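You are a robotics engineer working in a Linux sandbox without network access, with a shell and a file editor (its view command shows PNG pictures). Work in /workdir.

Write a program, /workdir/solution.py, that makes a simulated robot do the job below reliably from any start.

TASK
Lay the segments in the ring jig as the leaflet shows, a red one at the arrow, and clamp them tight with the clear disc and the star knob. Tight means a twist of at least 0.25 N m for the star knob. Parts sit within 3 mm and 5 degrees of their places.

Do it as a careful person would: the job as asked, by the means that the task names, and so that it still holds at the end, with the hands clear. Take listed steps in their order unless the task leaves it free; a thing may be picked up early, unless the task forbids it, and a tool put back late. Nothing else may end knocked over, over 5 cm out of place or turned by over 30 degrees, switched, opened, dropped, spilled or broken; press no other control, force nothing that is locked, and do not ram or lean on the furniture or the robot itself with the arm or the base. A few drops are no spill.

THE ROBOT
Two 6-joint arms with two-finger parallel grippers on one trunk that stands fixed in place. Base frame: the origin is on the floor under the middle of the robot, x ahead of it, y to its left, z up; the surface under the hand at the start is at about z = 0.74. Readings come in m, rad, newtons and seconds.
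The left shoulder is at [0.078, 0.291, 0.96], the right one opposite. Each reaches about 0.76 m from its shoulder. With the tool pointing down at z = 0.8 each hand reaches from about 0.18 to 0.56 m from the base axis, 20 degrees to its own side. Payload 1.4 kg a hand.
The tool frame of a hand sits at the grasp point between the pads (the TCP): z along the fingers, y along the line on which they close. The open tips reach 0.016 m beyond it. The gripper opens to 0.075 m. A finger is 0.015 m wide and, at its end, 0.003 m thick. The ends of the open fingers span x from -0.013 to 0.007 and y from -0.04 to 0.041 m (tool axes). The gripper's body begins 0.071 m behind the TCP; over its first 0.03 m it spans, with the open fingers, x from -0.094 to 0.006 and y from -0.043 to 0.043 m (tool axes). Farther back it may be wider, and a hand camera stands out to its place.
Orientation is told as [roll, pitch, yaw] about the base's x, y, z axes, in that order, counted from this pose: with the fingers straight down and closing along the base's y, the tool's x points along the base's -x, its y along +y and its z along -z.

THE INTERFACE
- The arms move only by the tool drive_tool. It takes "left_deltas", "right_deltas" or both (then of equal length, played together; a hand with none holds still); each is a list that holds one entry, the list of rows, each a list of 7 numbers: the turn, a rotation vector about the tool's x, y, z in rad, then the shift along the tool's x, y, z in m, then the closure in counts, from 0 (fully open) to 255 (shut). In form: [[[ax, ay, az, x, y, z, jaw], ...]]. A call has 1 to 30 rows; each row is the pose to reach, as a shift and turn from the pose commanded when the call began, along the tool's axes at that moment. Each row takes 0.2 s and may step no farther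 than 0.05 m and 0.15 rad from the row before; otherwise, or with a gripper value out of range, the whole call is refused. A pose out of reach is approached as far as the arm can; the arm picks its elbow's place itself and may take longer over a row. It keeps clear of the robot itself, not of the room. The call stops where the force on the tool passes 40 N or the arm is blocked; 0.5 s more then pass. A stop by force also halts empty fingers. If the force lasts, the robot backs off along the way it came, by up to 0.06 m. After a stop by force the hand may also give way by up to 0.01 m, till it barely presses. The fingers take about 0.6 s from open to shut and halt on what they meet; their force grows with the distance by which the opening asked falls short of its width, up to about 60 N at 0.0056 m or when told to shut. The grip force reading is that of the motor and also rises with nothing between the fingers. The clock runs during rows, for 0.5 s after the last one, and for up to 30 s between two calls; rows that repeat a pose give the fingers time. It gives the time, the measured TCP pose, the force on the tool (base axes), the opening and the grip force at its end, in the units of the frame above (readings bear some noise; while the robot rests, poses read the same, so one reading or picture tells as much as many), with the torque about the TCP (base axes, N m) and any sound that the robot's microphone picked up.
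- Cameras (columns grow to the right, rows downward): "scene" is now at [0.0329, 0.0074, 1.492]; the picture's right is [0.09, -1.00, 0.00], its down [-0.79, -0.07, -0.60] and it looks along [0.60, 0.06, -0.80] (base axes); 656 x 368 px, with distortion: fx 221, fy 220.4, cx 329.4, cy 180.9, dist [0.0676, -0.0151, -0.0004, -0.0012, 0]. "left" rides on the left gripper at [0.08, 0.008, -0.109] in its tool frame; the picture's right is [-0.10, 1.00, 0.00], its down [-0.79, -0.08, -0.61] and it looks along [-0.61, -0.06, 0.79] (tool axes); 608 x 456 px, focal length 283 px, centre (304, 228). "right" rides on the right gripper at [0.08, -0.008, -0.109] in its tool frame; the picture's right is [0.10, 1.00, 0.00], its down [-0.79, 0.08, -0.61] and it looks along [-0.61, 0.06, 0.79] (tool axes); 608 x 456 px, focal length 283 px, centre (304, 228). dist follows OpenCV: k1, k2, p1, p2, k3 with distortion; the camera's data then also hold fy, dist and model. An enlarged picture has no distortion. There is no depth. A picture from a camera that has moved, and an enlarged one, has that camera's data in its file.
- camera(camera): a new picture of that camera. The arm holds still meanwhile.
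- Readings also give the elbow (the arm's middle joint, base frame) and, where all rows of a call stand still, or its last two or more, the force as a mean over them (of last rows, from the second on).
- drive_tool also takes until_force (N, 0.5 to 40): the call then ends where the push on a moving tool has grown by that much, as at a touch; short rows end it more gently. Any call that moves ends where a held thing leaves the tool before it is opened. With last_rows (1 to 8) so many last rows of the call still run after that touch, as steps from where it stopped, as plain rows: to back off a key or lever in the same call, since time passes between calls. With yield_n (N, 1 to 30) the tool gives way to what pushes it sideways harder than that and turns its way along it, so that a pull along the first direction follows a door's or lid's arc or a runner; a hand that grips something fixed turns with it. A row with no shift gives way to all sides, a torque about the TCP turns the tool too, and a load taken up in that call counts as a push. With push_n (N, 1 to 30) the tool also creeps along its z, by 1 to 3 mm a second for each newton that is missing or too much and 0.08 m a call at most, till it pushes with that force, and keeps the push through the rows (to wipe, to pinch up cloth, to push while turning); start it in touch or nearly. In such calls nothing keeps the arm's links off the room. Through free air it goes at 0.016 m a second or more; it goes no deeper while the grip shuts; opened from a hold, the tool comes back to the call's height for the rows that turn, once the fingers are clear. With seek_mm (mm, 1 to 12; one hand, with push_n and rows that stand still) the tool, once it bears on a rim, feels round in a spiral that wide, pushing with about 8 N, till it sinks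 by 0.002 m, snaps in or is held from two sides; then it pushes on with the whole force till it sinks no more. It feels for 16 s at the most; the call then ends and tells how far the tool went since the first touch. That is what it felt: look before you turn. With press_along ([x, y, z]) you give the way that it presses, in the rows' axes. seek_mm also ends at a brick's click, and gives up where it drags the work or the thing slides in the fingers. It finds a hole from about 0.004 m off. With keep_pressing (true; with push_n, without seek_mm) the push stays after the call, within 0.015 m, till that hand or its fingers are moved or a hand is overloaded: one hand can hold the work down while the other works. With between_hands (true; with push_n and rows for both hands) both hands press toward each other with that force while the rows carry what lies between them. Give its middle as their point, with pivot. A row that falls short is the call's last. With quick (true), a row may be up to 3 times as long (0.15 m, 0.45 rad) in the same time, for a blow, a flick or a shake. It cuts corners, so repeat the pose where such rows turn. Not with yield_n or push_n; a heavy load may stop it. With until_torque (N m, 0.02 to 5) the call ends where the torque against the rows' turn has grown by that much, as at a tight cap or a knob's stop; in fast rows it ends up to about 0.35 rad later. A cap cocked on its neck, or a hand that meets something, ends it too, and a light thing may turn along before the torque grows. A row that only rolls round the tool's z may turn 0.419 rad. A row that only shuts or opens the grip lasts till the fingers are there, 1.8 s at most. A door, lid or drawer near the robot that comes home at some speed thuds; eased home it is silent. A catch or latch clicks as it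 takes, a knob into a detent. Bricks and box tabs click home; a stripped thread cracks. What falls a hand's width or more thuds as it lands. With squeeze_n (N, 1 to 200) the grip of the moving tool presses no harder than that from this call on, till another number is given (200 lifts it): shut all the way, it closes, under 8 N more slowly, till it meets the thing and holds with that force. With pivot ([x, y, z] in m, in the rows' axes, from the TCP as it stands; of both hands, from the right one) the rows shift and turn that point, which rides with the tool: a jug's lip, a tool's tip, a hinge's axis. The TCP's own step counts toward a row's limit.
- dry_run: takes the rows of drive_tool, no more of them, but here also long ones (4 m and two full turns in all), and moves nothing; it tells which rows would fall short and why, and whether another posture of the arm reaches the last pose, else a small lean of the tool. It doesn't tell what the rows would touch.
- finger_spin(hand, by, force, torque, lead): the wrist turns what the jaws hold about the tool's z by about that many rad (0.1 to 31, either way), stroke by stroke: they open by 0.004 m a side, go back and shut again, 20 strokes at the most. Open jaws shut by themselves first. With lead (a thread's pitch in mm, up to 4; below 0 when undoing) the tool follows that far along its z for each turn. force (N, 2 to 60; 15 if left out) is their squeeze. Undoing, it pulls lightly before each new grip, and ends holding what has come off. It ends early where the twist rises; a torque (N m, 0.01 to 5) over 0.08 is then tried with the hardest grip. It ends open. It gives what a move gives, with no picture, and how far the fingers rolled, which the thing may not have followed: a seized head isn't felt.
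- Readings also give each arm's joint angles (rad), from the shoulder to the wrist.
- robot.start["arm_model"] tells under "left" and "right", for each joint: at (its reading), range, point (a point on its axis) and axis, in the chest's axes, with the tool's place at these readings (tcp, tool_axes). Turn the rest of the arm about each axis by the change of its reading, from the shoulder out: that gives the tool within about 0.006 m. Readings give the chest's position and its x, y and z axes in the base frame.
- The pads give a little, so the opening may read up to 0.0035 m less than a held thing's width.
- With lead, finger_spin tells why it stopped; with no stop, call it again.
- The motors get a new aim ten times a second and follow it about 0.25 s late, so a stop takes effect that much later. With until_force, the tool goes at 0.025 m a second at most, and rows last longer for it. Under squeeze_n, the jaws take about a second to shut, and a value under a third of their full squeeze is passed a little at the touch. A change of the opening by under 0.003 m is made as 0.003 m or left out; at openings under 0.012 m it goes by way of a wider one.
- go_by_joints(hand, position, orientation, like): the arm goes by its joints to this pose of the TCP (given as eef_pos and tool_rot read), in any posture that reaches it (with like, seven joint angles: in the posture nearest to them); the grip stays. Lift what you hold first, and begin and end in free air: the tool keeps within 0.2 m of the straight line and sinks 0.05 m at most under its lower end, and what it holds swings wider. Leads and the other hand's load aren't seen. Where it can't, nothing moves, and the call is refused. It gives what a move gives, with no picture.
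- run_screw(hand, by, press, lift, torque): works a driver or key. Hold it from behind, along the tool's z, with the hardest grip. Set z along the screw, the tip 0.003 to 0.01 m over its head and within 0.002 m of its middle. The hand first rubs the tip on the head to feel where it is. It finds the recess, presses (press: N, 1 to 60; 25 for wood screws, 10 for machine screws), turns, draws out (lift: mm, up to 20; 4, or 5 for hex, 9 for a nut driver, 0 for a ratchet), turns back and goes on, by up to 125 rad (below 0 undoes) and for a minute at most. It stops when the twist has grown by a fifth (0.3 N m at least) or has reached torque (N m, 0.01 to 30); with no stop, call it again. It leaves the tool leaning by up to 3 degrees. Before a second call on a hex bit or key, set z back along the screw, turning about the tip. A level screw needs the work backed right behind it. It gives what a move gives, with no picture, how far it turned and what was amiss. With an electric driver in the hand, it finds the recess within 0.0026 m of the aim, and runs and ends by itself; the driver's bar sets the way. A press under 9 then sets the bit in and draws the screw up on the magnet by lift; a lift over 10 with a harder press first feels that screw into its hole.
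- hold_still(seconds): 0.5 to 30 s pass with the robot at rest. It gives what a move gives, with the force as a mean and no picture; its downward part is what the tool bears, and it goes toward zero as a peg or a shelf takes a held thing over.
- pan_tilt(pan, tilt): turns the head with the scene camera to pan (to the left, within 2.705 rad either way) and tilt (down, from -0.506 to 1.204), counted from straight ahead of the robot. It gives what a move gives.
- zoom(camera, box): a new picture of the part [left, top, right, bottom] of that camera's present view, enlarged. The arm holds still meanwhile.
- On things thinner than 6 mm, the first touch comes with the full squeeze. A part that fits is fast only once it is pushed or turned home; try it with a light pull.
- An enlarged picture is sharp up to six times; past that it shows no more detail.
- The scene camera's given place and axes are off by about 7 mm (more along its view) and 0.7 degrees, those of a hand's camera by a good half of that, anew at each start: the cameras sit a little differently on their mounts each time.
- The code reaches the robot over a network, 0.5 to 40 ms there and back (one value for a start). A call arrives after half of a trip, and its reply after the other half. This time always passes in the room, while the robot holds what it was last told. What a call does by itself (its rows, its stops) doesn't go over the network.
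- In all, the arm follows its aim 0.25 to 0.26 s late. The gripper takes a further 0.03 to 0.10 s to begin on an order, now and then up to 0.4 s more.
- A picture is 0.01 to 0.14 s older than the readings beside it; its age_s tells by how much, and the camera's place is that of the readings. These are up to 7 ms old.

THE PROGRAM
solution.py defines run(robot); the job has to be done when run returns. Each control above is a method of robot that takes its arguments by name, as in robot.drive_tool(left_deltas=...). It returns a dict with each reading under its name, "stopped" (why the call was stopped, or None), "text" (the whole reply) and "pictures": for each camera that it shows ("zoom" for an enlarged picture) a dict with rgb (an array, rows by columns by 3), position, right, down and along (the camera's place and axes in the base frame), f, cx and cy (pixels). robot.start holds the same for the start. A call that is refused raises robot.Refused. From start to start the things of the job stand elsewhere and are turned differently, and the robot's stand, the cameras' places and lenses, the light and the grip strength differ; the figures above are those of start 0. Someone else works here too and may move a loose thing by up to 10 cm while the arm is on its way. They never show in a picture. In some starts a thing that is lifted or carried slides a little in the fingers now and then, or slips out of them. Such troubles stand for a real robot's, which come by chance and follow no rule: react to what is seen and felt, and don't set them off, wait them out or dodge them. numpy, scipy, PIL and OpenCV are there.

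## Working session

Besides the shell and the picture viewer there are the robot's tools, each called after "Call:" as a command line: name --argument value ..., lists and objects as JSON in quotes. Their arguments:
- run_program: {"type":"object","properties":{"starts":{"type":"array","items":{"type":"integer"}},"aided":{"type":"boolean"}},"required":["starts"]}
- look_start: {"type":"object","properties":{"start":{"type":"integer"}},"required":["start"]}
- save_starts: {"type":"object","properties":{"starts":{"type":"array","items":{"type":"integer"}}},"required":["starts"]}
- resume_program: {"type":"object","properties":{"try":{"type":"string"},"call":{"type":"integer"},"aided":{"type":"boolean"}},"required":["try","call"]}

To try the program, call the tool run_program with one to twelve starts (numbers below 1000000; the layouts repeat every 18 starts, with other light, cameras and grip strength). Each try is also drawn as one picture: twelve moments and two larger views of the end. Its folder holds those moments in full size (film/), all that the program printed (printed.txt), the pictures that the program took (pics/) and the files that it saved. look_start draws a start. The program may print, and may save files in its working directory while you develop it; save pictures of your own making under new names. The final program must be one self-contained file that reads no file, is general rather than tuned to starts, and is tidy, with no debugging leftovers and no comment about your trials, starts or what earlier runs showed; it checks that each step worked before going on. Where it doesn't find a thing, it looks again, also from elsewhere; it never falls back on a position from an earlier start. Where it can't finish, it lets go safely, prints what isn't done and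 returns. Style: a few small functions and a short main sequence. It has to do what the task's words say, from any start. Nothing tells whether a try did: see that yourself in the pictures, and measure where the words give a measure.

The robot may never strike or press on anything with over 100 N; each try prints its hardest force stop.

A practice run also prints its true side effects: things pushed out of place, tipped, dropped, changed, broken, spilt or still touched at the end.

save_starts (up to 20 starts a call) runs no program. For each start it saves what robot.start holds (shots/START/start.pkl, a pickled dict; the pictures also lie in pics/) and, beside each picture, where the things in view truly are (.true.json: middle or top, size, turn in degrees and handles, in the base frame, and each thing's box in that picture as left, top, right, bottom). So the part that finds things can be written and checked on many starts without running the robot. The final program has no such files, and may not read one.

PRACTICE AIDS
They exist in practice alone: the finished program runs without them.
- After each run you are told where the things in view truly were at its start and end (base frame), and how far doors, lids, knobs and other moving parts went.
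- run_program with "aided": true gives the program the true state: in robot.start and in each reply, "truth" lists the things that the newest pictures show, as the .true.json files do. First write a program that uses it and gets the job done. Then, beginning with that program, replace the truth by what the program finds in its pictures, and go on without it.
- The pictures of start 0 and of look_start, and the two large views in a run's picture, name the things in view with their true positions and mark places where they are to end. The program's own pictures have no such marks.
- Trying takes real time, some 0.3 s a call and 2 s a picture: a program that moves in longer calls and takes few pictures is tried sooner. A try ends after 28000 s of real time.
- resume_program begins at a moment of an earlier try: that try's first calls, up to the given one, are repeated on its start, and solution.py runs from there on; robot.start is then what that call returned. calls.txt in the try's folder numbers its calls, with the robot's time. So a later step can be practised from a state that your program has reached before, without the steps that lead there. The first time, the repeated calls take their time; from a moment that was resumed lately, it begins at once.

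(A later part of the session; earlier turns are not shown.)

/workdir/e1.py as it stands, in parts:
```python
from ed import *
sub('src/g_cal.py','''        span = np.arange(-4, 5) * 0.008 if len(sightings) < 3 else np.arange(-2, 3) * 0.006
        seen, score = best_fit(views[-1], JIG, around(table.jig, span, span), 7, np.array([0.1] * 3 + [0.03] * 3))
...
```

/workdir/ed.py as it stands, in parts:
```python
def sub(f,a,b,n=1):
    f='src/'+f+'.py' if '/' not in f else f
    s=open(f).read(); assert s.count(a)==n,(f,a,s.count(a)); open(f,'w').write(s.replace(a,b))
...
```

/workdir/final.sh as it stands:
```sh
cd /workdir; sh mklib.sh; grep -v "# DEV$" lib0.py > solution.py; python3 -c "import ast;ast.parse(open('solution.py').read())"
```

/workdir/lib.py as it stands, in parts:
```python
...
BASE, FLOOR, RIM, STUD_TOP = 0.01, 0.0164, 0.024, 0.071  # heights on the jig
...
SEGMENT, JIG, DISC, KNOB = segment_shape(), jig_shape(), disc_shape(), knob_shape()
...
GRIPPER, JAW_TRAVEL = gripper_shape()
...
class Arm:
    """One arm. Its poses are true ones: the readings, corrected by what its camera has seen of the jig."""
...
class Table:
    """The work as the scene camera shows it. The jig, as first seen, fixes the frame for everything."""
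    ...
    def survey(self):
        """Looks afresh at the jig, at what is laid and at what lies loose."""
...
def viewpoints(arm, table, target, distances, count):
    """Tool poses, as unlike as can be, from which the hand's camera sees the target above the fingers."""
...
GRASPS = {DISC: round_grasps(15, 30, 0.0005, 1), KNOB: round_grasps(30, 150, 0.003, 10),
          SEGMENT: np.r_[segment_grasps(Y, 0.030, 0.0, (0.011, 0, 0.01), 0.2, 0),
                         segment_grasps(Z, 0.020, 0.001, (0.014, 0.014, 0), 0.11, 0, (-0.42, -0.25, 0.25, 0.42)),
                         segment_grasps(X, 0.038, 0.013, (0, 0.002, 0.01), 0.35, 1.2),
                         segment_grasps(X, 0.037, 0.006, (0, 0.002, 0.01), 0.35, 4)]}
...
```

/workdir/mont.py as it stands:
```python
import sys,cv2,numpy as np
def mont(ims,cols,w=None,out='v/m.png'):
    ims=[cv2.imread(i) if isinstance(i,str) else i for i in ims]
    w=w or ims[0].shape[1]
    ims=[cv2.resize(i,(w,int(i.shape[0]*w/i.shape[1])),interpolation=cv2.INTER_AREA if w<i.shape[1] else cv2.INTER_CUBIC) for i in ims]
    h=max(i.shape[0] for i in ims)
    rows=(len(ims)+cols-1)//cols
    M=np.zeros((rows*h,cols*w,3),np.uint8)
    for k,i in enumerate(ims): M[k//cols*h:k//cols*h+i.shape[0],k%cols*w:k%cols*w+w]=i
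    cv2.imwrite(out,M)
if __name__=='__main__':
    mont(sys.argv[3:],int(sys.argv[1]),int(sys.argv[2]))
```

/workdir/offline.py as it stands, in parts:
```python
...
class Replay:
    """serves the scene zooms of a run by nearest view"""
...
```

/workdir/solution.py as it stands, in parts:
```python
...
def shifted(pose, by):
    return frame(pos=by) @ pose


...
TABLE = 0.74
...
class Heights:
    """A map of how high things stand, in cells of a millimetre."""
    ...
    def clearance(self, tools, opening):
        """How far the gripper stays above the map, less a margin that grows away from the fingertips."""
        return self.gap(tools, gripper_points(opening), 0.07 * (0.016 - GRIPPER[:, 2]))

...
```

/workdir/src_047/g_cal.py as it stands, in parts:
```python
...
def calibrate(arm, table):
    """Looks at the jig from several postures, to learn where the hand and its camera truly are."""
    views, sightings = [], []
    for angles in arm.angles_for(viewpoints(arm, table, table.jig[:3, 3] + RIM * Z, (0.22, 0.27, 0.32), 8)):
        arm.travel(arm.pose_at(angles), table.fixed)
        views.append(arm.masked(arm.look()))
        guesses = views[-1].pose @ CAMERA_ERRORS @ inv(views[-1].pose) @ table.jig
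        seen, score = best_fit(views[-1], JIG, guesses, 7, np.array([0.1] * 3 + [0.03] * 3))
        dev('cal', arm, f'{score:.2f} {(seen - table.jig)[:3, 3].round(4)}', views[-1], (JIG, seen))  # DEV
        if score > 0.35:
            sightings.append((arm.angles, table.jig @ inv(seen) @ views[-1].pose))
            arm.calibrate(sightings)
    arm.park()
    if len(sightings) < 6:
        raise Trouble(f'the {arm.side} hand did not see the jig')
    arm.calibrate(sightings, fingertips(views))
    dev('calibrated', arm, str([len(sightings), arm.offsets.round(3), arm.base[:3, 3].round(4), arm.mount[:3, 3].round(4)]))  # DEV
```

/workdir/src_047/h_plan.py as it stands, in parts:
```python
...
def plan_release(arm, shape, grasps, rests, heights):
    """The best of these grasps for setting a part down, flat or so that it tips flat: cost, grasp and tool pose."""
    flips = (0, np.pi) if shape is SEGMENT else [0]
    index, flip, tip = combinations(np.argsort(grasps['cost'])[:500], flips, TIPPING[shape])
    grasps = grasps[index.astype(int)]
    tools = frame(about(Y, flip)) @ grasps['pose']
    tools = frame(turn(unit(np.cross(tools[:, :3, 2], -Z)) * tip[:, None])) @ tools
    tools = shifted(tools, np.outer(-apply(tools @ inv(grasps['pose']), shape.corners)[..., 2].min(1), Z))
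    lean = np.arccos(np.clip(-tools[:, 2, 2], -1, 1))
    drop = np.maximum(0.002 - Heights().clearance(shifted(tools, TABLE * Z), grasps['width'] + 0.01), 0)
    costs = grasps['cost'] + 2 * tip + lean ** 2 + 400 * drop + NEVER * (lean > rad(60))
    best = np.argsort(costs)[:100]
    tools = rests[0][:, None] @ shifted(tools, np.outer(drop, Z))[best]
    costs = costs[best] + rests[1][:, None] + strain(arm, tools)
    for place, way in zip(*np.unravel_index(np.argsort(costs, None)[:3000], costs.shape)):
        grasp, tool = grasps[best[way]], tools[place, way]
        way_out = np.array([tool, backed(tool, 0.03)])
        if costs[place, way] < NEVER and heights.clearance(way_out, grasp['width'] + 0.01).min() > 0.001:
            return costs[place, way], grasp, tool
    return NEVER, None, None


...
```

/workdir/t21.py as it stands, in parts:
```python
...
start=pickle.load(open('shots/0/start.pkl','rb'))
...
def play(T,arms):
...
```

View /workdir/v/m.png

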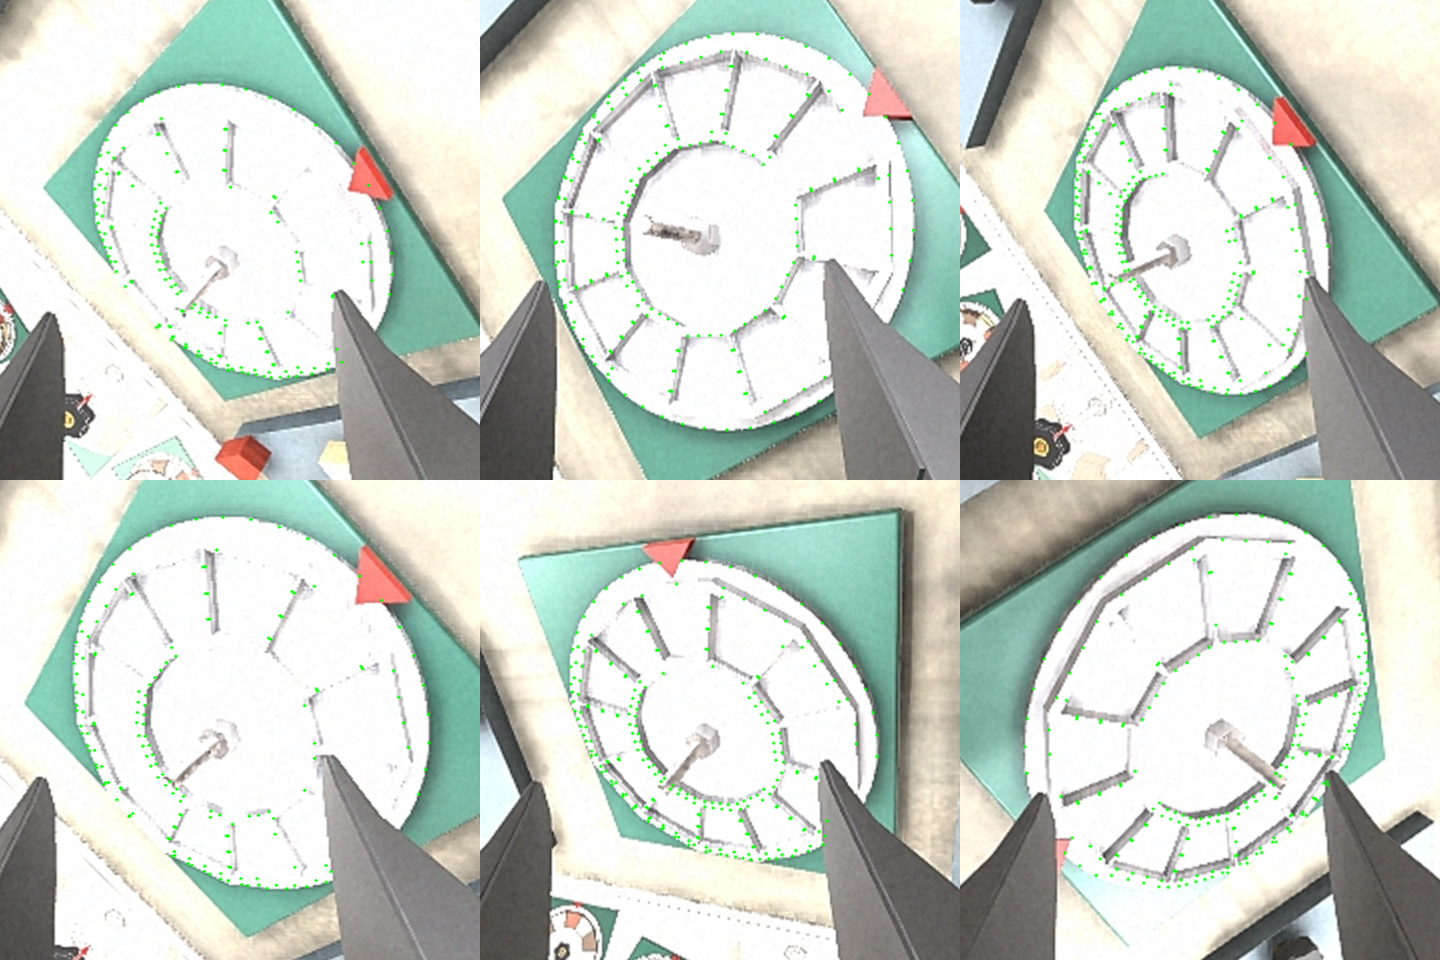

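```bash
cd /workdir && python3 - <<'E'
from ed import *
sub('src/g_cal.py','if score > 0.35:','if score > 0.3:')
E
sh final.sh && cp solution.py final_048.py && grep -q ru_maxrss dev_tail.txt || cat >> dev_tail.txt <<'E'
    import resource; print('peak MB', resource.getrusage(0).ru_maxrss // 1024)
E
sh mk.sh && tail -3 solution.py && cat lg.sh
```

```text
        print(traceback.format_exc()[-900:])
    pickle.dump({'LOG': LOG, 'views': _dev['views'], 'states': _dev['states']}, open('dev.pkl', 'wb'))
    import resource; print('peak MB', resource.getrusage(0).ru_maxrss // 1024)
# condensed log
grep -v " hold \| jig \| cal \| laid \| take \| state\| topmost \| down \| stroke \| calibrated " runs/$1/dev.txt | sed 's/^\[\([0-9]*\) [0-9]*s\]/\1/; s/  */ /g; s/ d[0-9]*_[a-z]*.jpg//; s/survey filled \[.*\] loose/S/; s/[0-9]* \(grip\|place\|above\|seen\|move\) /\1 /; s/ width / /; s/ miss \[.*//' | cut -c1-${2:-90} | awk '/ S /{printf "\n"} {printf "%s| ", $0}'; echo
```

Call:
run_program --starts '[121,128,112,115]' --aided false

```text
start 121: the program ran to its end; ended at 1334 s after 963 calls; force stops 0; side effects: none; picture: runs/053_start121/film.png
truly, at the start (base frame, m): ring jig middle [0.48, -0.19, 0.775], turned -90.0 degrees; red wood segment middle [0.507, 0.036, 0.768], turned 121.0 degrees; pale wood segment middle [0.427, 0.166, 0.768], turned -86.0 degrees; dark wood segment middle [0.559, 0.102, 0.768], turned -90.0 degrees; pale wood segment middle [0.368, -0.007, 0.75], turned 130.0 degrees; red wood segment middle [0.407, 0.107, 0.768], turned 112.0 degrees; pale wood segment middle [0.587, 0.032, 0.768], turned 42.0 degrees; dark wood segment middle [0.503, 0.174, 0.768], turned 117.0 degrees; pale wood segment middle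 [0.492, -0.026, 0.768], turned -90.0 degrees; red wood segment middle [0.582, -0.047, 0.768], turned -72.0 degrees; pale wood segment middle [0.493, 0.102, 0.768], turned -93.0 degrees; dark wood segment middle [0.437, 0.047, 0.768], turned 75.0 degrees; pale wood segment middle [0.589, 0.173, 0.768], turned 92.0 degrees; press disc middle [0.535, -0.521, 0.769], turned -94.0 degrees; star knob middle [0.462, -0.384, 0.769], turned 36.0 degrees; segment board middle [0.493, 0.07, 0.749], turned -90.0 degrees
truly, at the end (base frame, m): ring jig middle [0.48, -0.19, 0.775], turned -90.0 degrees; red wood segment middle [0.512, -0.245, 0.766], turned -150.0 degrees; pale wood segment middle [0.425, -0.159, 0.766], turned 60.0 degrees; dark wood segment middle [0.543, -0.19, 0.766], turned -90.0 degrees; pale wood segment middle [0.426, -0.222, 0.766], turned 120.0 degrees; red wood segment middle [0.417, -0.19, 0.766], turned 90.0 degrees; pale wood segment middle [0.535, -0.159, 0.766], turned -60.0 degrees; dark wood segment middle [0.449, -0.245, 0.766], turned 150.0 degrees; pale wood segment middle [0.481, -0.253, 0.766], turned 180.0 degrees; red wood segment middle [0.512, -0.135, 0.766], turned -30.0 degrees; pale wood segment middle [0.48, -0.128, 0.766], turned 1.0 degrees; dark wood segment middle [0.449, -0.135, 0.766], turned 30.0 degrees; pale wood segment middle [0.535, -0.221, 0.766], turned -120.0 degrees; press disc middle [0.481, -0.19, 0.787], turned 144.0 degrees; star knob middle [0.48, -0.19, 0.809], turned -161.0 degrees
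Trying again: the right arm stopped: the part slipped out of its fingers
Done: the ring is laid and clamped.
peak MB 421

start 128: the program ran to its end; ended at 1319 s after 932 calls; force stops 0; side effects: none; picture: runs/053_start128/film.png
truly, at the start (base frame, m): ring jig middle [0.48, -0.14, 0.775], turned -90.0 degrees; red wood segment middle [0.497, 0.105, 0.768], turned 80.0 degrees; pale wood segment middle [0.393, 0.261, 0.763], turned -49.0 degrees; dark wood segment middle [0.565, 0.17, 0.768], turned -125.0 degrees; pale wood segment middle [0.334, -0.015, 0.75], turned 156.0 degrees; red wood segment middle [0.422, 0.155, 0.768], turned -90.0 degrees; pale wood segment middle [0.557, 0.099, 0.768], turned -93.0 degrees; dark wood segment middle [0.494, 0.327, 0.75], turned -20.0 degrees; pale wood segment middle [0.471, 0.045, 0.768], turned -34.0 degrees; red wood segment middle [0.56, 0.035, 0.768], turned -80.0 degrees; pale wood segment middle [0.473, 0.165, 0.768], turned -111.0 degrees; dark wood segment middle [0.346, 0.075, 0.75], turned 90.0 degrees; pale wood segment middle [0.549, 0.251, 0.768], turned 119.0 degrees; press disc middle [0.532, -0.472, 0.769], turned 91.0 degrees; star knob middle [0.45, -0.325, 0.769], turned -91.0 degrees; segment board middle [0.489, 0.127, 0.749], turned -87.0 degrees
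truly, at the end (base frame, m): ring jig middle [0.48, -0.14, 0.775], turned -90.0 degrees; red wood segment middle [0.417, -0.141, 0.766], turned 90.0 degrees; pale wood segment middle [0.426, -0.109, 0.766], turned 60.0 degrees; dark wood segment middle [0.448, -0.085, 0.766], turned 30.0 degrees; pale wood segment middle [0.48, -0.204, 0.766], turned -180.0 degrees; red wood segment middle [0.512, -0.086, 0.766], turned -30.0 degrees; pale wood segment middle [0.535, -0.172, 0.766], turned -120.0 degrees; dark wood segment middle [0.543, -0.141, 0.766], turned 90.0 degrees; pale wood segment middle [0.425, -0.172, 0.766], turned 120.0 degrees; red wood segment middle [0.511, -0.195, 0.766], turned -150.0 degrees; pale wood segment middle [0.479, -0.077, 0.766], turned 0.0 degrees; dark wood segment middle [0.448, -0.195, 0.766], turned -30.0 degrees; pale wood segment middle [0.534, -0.109, 0.766], turned -60.0 degrees; press disc middle [0.479, -0.141, 0.787], turned -30.0 degrees; star knob middle [0.48, -0.14, 0.809], turned -168.0 degrees; segment board middle [0.489, 0.127, 0.749], turned -87.0 degrees
Done: the ring is laid and clamped.
peak MB 431

start 112: the program ran to its end; ended at 1373 s after 999 calls; force stops 0; side effects: none; picture: runs/053_start112/film.png
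truly, at the start (base frame, m): ring jig middle [0.48, -0.24, 0.775], turned -90.0 degrees; red wood segment middle [0.489, -0.006, 0.768], turned -92.0 degrees; pale wood segment middle [0.399, 0.134, 0.768], turned -115.0 degrees; dark wood segment middle [0.55, 0.063, 0.768], turned -86.0 degrees; pale wood segment middle [0.37, -0.093, 0.755], turned -79.0 degrees; red wood segment middle [0.418, 0.053, 0.768], turned -89.0 degrees; pale wood segment middle [0.555, -0.001, 0.768], turned -92.0 degrees; dark wood segment middle [0.483, 0.148, 0.768], turned -108.0 degrees; pale wood segment middle [0.494, -0.069, 0.768], turned -86.0 degrees; red wood segment middle [0.546, -0.076, 0.768], turned -143.0 degrees; pale wood segment middle [0.486, 0.084, 0.768], turned -143.0 degrees; dark wood segment middle [0.437, -0.02, 0.768], turned -159.0 degrees; pale wood segment middle [0.576, 0.195, 0.754], turned 150.0 degrees; press disc middle [0.501, -0.567, 0.769], turned -83.0 degrees; star knob middle [0.405, -0.454, 0.769], turned 172.0 degrees; segment board middle [0.487, 0.026, 0.749], turned -86.0 degrees
truly, at the end (base frame, m): ring jig middle [0.48, -0.24, 0.775], turned -90.0 degrees; red wood segment middle [0.512, -0.186, 0.766], turned -30.0 degrees; pale wood segment middle [0.425, -0.272, 0.766], turned 120.0 degrees; dark wood segment middle [0.542, -0.24, 0.766], turned -90.0 degrees; pale wood segment middle [0.425, -0.209, 0.766], turned 60.0 degrees; red wood segment middle [0.417, -0.24, 0.766], turned 90.0 degrees; pale wood segment middle [0.535, -0.209, 0.766], turned -60.0 degrees; dark wood segment middle [0.448, -0.185, 0.766], turned 30.0 degrees; pale wood segment middle [0.48, -0.304, 0.766], turned -180.0 degrees; red wood segment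 middle [0.511, -0.295, 0.766], turned -150.0 degrees; pale wood segment middle [0.535, -0.272, 0.766], turned -120.0 degrees; dark wood segment middle [0.449, -0.295, 0.766], turned 150.0 degrees; pale wood segment middle [0.48, -0.177, 0.766], turned -180.0 degrees; press disc middle [0.48, -0.241, 0.787], turned -53.0 degrees; star knob middle [0.48, -0.24, 0.809], turned -176.0 degrees
Trying again: the part is not where it was
Done: the ring is laid and clamped.
peak MB 449

start 115: the program ran to its end; ended at 1322 s after 957 calls; force stops 0; side effects: none; picture: runs/053_start115/film.png
truly, at the start (base frame, m): ring jig middle [0.48, -0.09, 0.775], turned -90.0 degrees; red wood segment middle [0.49, 0.138, 0.768], turned -96.0 degrees; pale wood segment middle [0.424, 0.266, 0.768], turned -86.0 degrees; dark wood segment middle [0.556, 0.202, 0.768], turned -90.0 degrees; pale wood segment middle [0.424, 0.074, 0.768], turned -83.0 degrees; red wood segment middle [0.424, 0.202, 0.768], turned -93.0 degrees; pale wood segment middle [0.556, 0.138, 0.768], turned -96.0 degrees; dark wood segment middle [0.49, 0.266, 0.768], turned -86.0 degrees; pale wood segment middle [0.49, 0.074, 0.768], turned -90.0 degrees; red wood segment middle [0.57, 0.06, 0.768], turned 83.0 degrees; pale wood segment middle [0.49, 0.202, 0.768], turned -93.0 degrees; dark wood segment middle [0.424, 0.138, 0.768], turned -96.0 degrees; pale wood segment middle [0.556, 0.266, 0.768], turned -86.0 degrees; press disc middle [0.432, -0.445, 0.769], turned -122.0 degrees; star knob middle [0.401, -0.292, 0.769], turned -117.0 degrees; segment board middle [0.49, 0.17, 0.749], turned -90.0 degrees
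truly, at the end (base frame, m): ring jig middle [0.48, -0.09, 0.775], turned -90.0 degrees; red wood segment middle [0.512, -0.035, 0.766], turned -30.0 degrees; pale wood segment middle [0.48, -0.027, 0.766], turned 0.0 degrees; dark wood segment middle [0.543, -0.09, 0.766], turned 90.0 degrees; pale wood segment middle [0.48, -0.153, 0.766], turned 180.0 degrees; red wood segment middle [0.417, -0.09, 0.766], turned 90.0 degrees; pale wood segment middle [0.535, -0.059, 0.766], turned -60.0 degrees; dark wood segment middle [0.448, -0.035, 0.766], turned 30.0 degrees; pale wood segment middle [0.426, -0.122, 0.766], turned 120.0 degrees; red wood segment middle [0.512, -0.145, 0.766], turned -150.0 degrees; pale wood segment middle [0.425, -0.058, 0.766], turned 60.0 degrees; dark wood segment middle [0.448, -0.145, 0.766], turned 150.0 degrees; pale wood segment middle [0.535, -0.121, 0.766], turned -120.0 degrees; press disc middle [0.48, -0.09, 0.787], turned -62.0 degrees; star knob middle [0.48, -0.09, 0.809], turned -91.0 degrees; segment board middle [0.49, 0.17, 0.749], turned -90.0 degrees
Trying again: the left arm stopped: the part slipped out of its fingers
Trying again: the part is not where it was
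Done: the ring is laid and clamped.
peak MB 442
```

```bash
cd /workdir && cp final_048.py solution.py && for s in 121 128 112 115; do echo == $s; grep -h "tight\|REPLY" runs/053_start$s/dev.txt | cut -c1-170; grep -h -B2 TROUBLE runs/053_start$s/dev.txt | grep -v "^--" | cut -c1-130; done; for k in take hold jig; do echo $k $(grep " $k l " runs/053_start121/dev.txt | awk '{print $5}' | sort -n | tr '\n' ' '); done; cat t61.py | head -30
```

```text
== 121
[227 329s] REPLY drive_tool stopped in row 5 (right hand): the held thing left the tool; the commanded pose is now the measured one []
[956 1327s] tight r 223 [0.06, 0.08, 0.11, 0.17, 0.17, 0.34, 0.48, 0.67] 0.06 
[226 328s] grip r width 0.0291 miss [0.5 0.3 0.2] 
[227 329s] REPLY drive_tool stopped in row 5 (right hand): the held thing left the tool; the commanded pose is now the measured on
[227 329s] TROUBLE  the right arm stopped: the part slipped out of its fingers 
== 128
[925 1311s] tight r 222 [0.09, 0.1, 0.12, 0.12, 0.26, 0.31, 0.44, 0.69] 0.06 
== 112
[992 1365s] tight r 222 [0.11, 0.09, 0.12, 0.13, 0.24, 0.26, 0.36, 0.64] 0.07 
[91 127s] move r red at [0.417 0.057 0.768] c1.3 w30/48 tilt0 
[95 136s] take r 0.39 off [  0.3 -12.3   4.2] 9.7deg d019_take.jpg
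[95 136s] TROUBLE  the part is not where it was 
== 115
[271 403s] REPLY drive_tool stopped in row 5 (left hand): the held thing left the tool; the commanded pose is now the measured one []
[950 1312s] tight r 221 [0.07, 0.05, 0.09, 0.13, 0.16, 0.26, 0.46, 0.51] 0.05 
[268 392s] place l 0 100.00 
[271 403s] REPLY drive_tool stopped in row 5 (left hand): the held thing left the tool; the commanded pose is now the measured one
[271 403s] TROUBLE  the left arm stopped: the part slipped out of its fingers 
[571 809s] move l pale at [ 0.332 -0.     0.75 ] c3.0 w30/48 tilt0 
[575 816s] take l 0.14 off [ 1.5  9.5 -0.9] 2.8deg d142_take.jpg
[575 816s] TROUBLE  the part is not where it was 
take 0.74 0.82 0.82 0.83 0.83 0.89
hold 0.66 0.71 0.73 0.74 0.77 0.82
jig
import sys, lib
from t21 import *
runs={}
for f in sorted(glob.glob('runs/03[34]_start*')+glob.glob('runs/02[678]_start*')):
    runs.setdefault(int(f.split('start')[1])%18, f[5:])
for lay in map(int,sys.argv[1:]):
    o=f'{lay:2d} {runs[lay]}'
    for bent in (0.3,0.45,0.6):
        lib.BENT=bent
        r=Replay(runs[lay]); r.since=9
        T=Table(r,0); T.survey(); n=len(T.loose); arms=[Arm(R,x) for x in('left','right')]; out=play(T,arms)
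        cs=[float(x.split()[1][1:]) for x in out if 'STUCK' not in x]
        o+=f' | {bent}: n{n} moves {len(out)} max {max(cs):.1f} mean {np.mean(cs):.1f} {out[-1] if "STUCK" in out[-1] else ""}'
    print(o,flush=True)
```

```bash
cd /workdir && python3 mont.py 2 600 runs/053_start112/d019_take.jpg runs/053_start115/d142_take.jpg; grep -A4 TROUBLE runs/053_start112/dev.txt runs/053_start115/dev.txt -h | grep "survey\|move" | cut -c1-100; cat > t82.py <<'E'
import sys, lib, resource, tracemalloc, time
from t21 import *
peaks={}
def wrapf(owner,name):
    f=getattr(owner,name)
    def g(*a,**k):
        cur=tracemalloc.get_traced_memory()[0]; tracemalloc.reset_peak(); out=f(*a,**k)
        peaks[name]=max(peaks.get(name,0),(tracemalloc.get_traced_memory()[1]-cur)>>20); return out
    setattr(owner,name,g)
for n in ('graspable','rest_places','plan_release','best_fit','viewpoints'): wrapf(lib,n)
wrapf(lib.Table,'map_fixtures')
print('import',resource.getrusage(0).ru_maxrss//1024); tracemalloc.start()
r=Replay('047_start120'); r.since=9
T=Table(r,0); T.survey(); print('survey',resource.getrusage(0).ru_maxrss//1024); arms=[Arm(R,x) for x in('left','right')]
lib.viewpoints(arms[0], T, T.jig[:3, 3] + RIM * Z, (0.22, 0.27, 0.32), 8)
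out=play(T,arms); print(peaks,resource.getrusage(0).ru_maxrss//1024,len(GRASPS[SEGMENT]),len(GRIPPER))
E
python3 t82.py | tail -3
```

```text
[101 143s] survey  filled [] loose KDrrdddppppppr 
[277 409s] survey  filled [0, 2, 4, 8, 10] loose KDppppppd 
[581 820s] survey  filled [0, 1, 2, 3, 4, 5, 6, 8, 9, 10, 11] loose KDp 
import 118
survey 242
{'best_fit': 33, 'map_fixtures': 72, 'viewpoints': 1, 'graspable': 74, 'rest_places': 48, 'plan_release': 188} 392 25944 471
```

View /workdir/v/m.png

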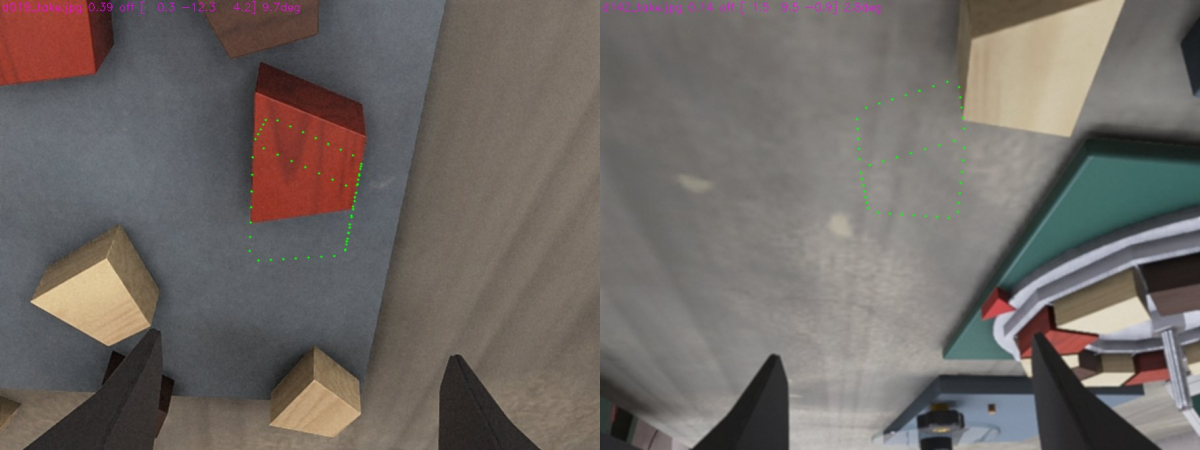

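```bash
cd /workdir && python3 t61.py 1 12 > o_old.txt; python3 - <<'E'
from ed import *
sub('src/h_plan.py','''    drop = np.maximum(0.002 - Heights().clearance(shifted(tools, TABLE * Z), grasps['width'] + 0.01), 0)
''','''    gaps = list(map(Heights().clearance, shifted(tools, TABLE * Z), grasps['width'] + 0.01))
    drop = np.maximum(0.002 - np.array(gaps), 0)
''')
E
sh final.sh; python3 t61.py 1 12 > o_new.txt; cmp o_old.txt o_new.txt && echo same plans; python3 t82.py | tail -1; cp -r src src_054; cp solution.py final_054.py
```

```text
o_old.txt o_new.txt differ: byte 173, line 2
{'best_fit': 33, 'map_fixtures': 72, 'viewpoints': 1, 'graspable': 74, 'rest_places': 48, 'plan_release': 16} 250 25944 471
```

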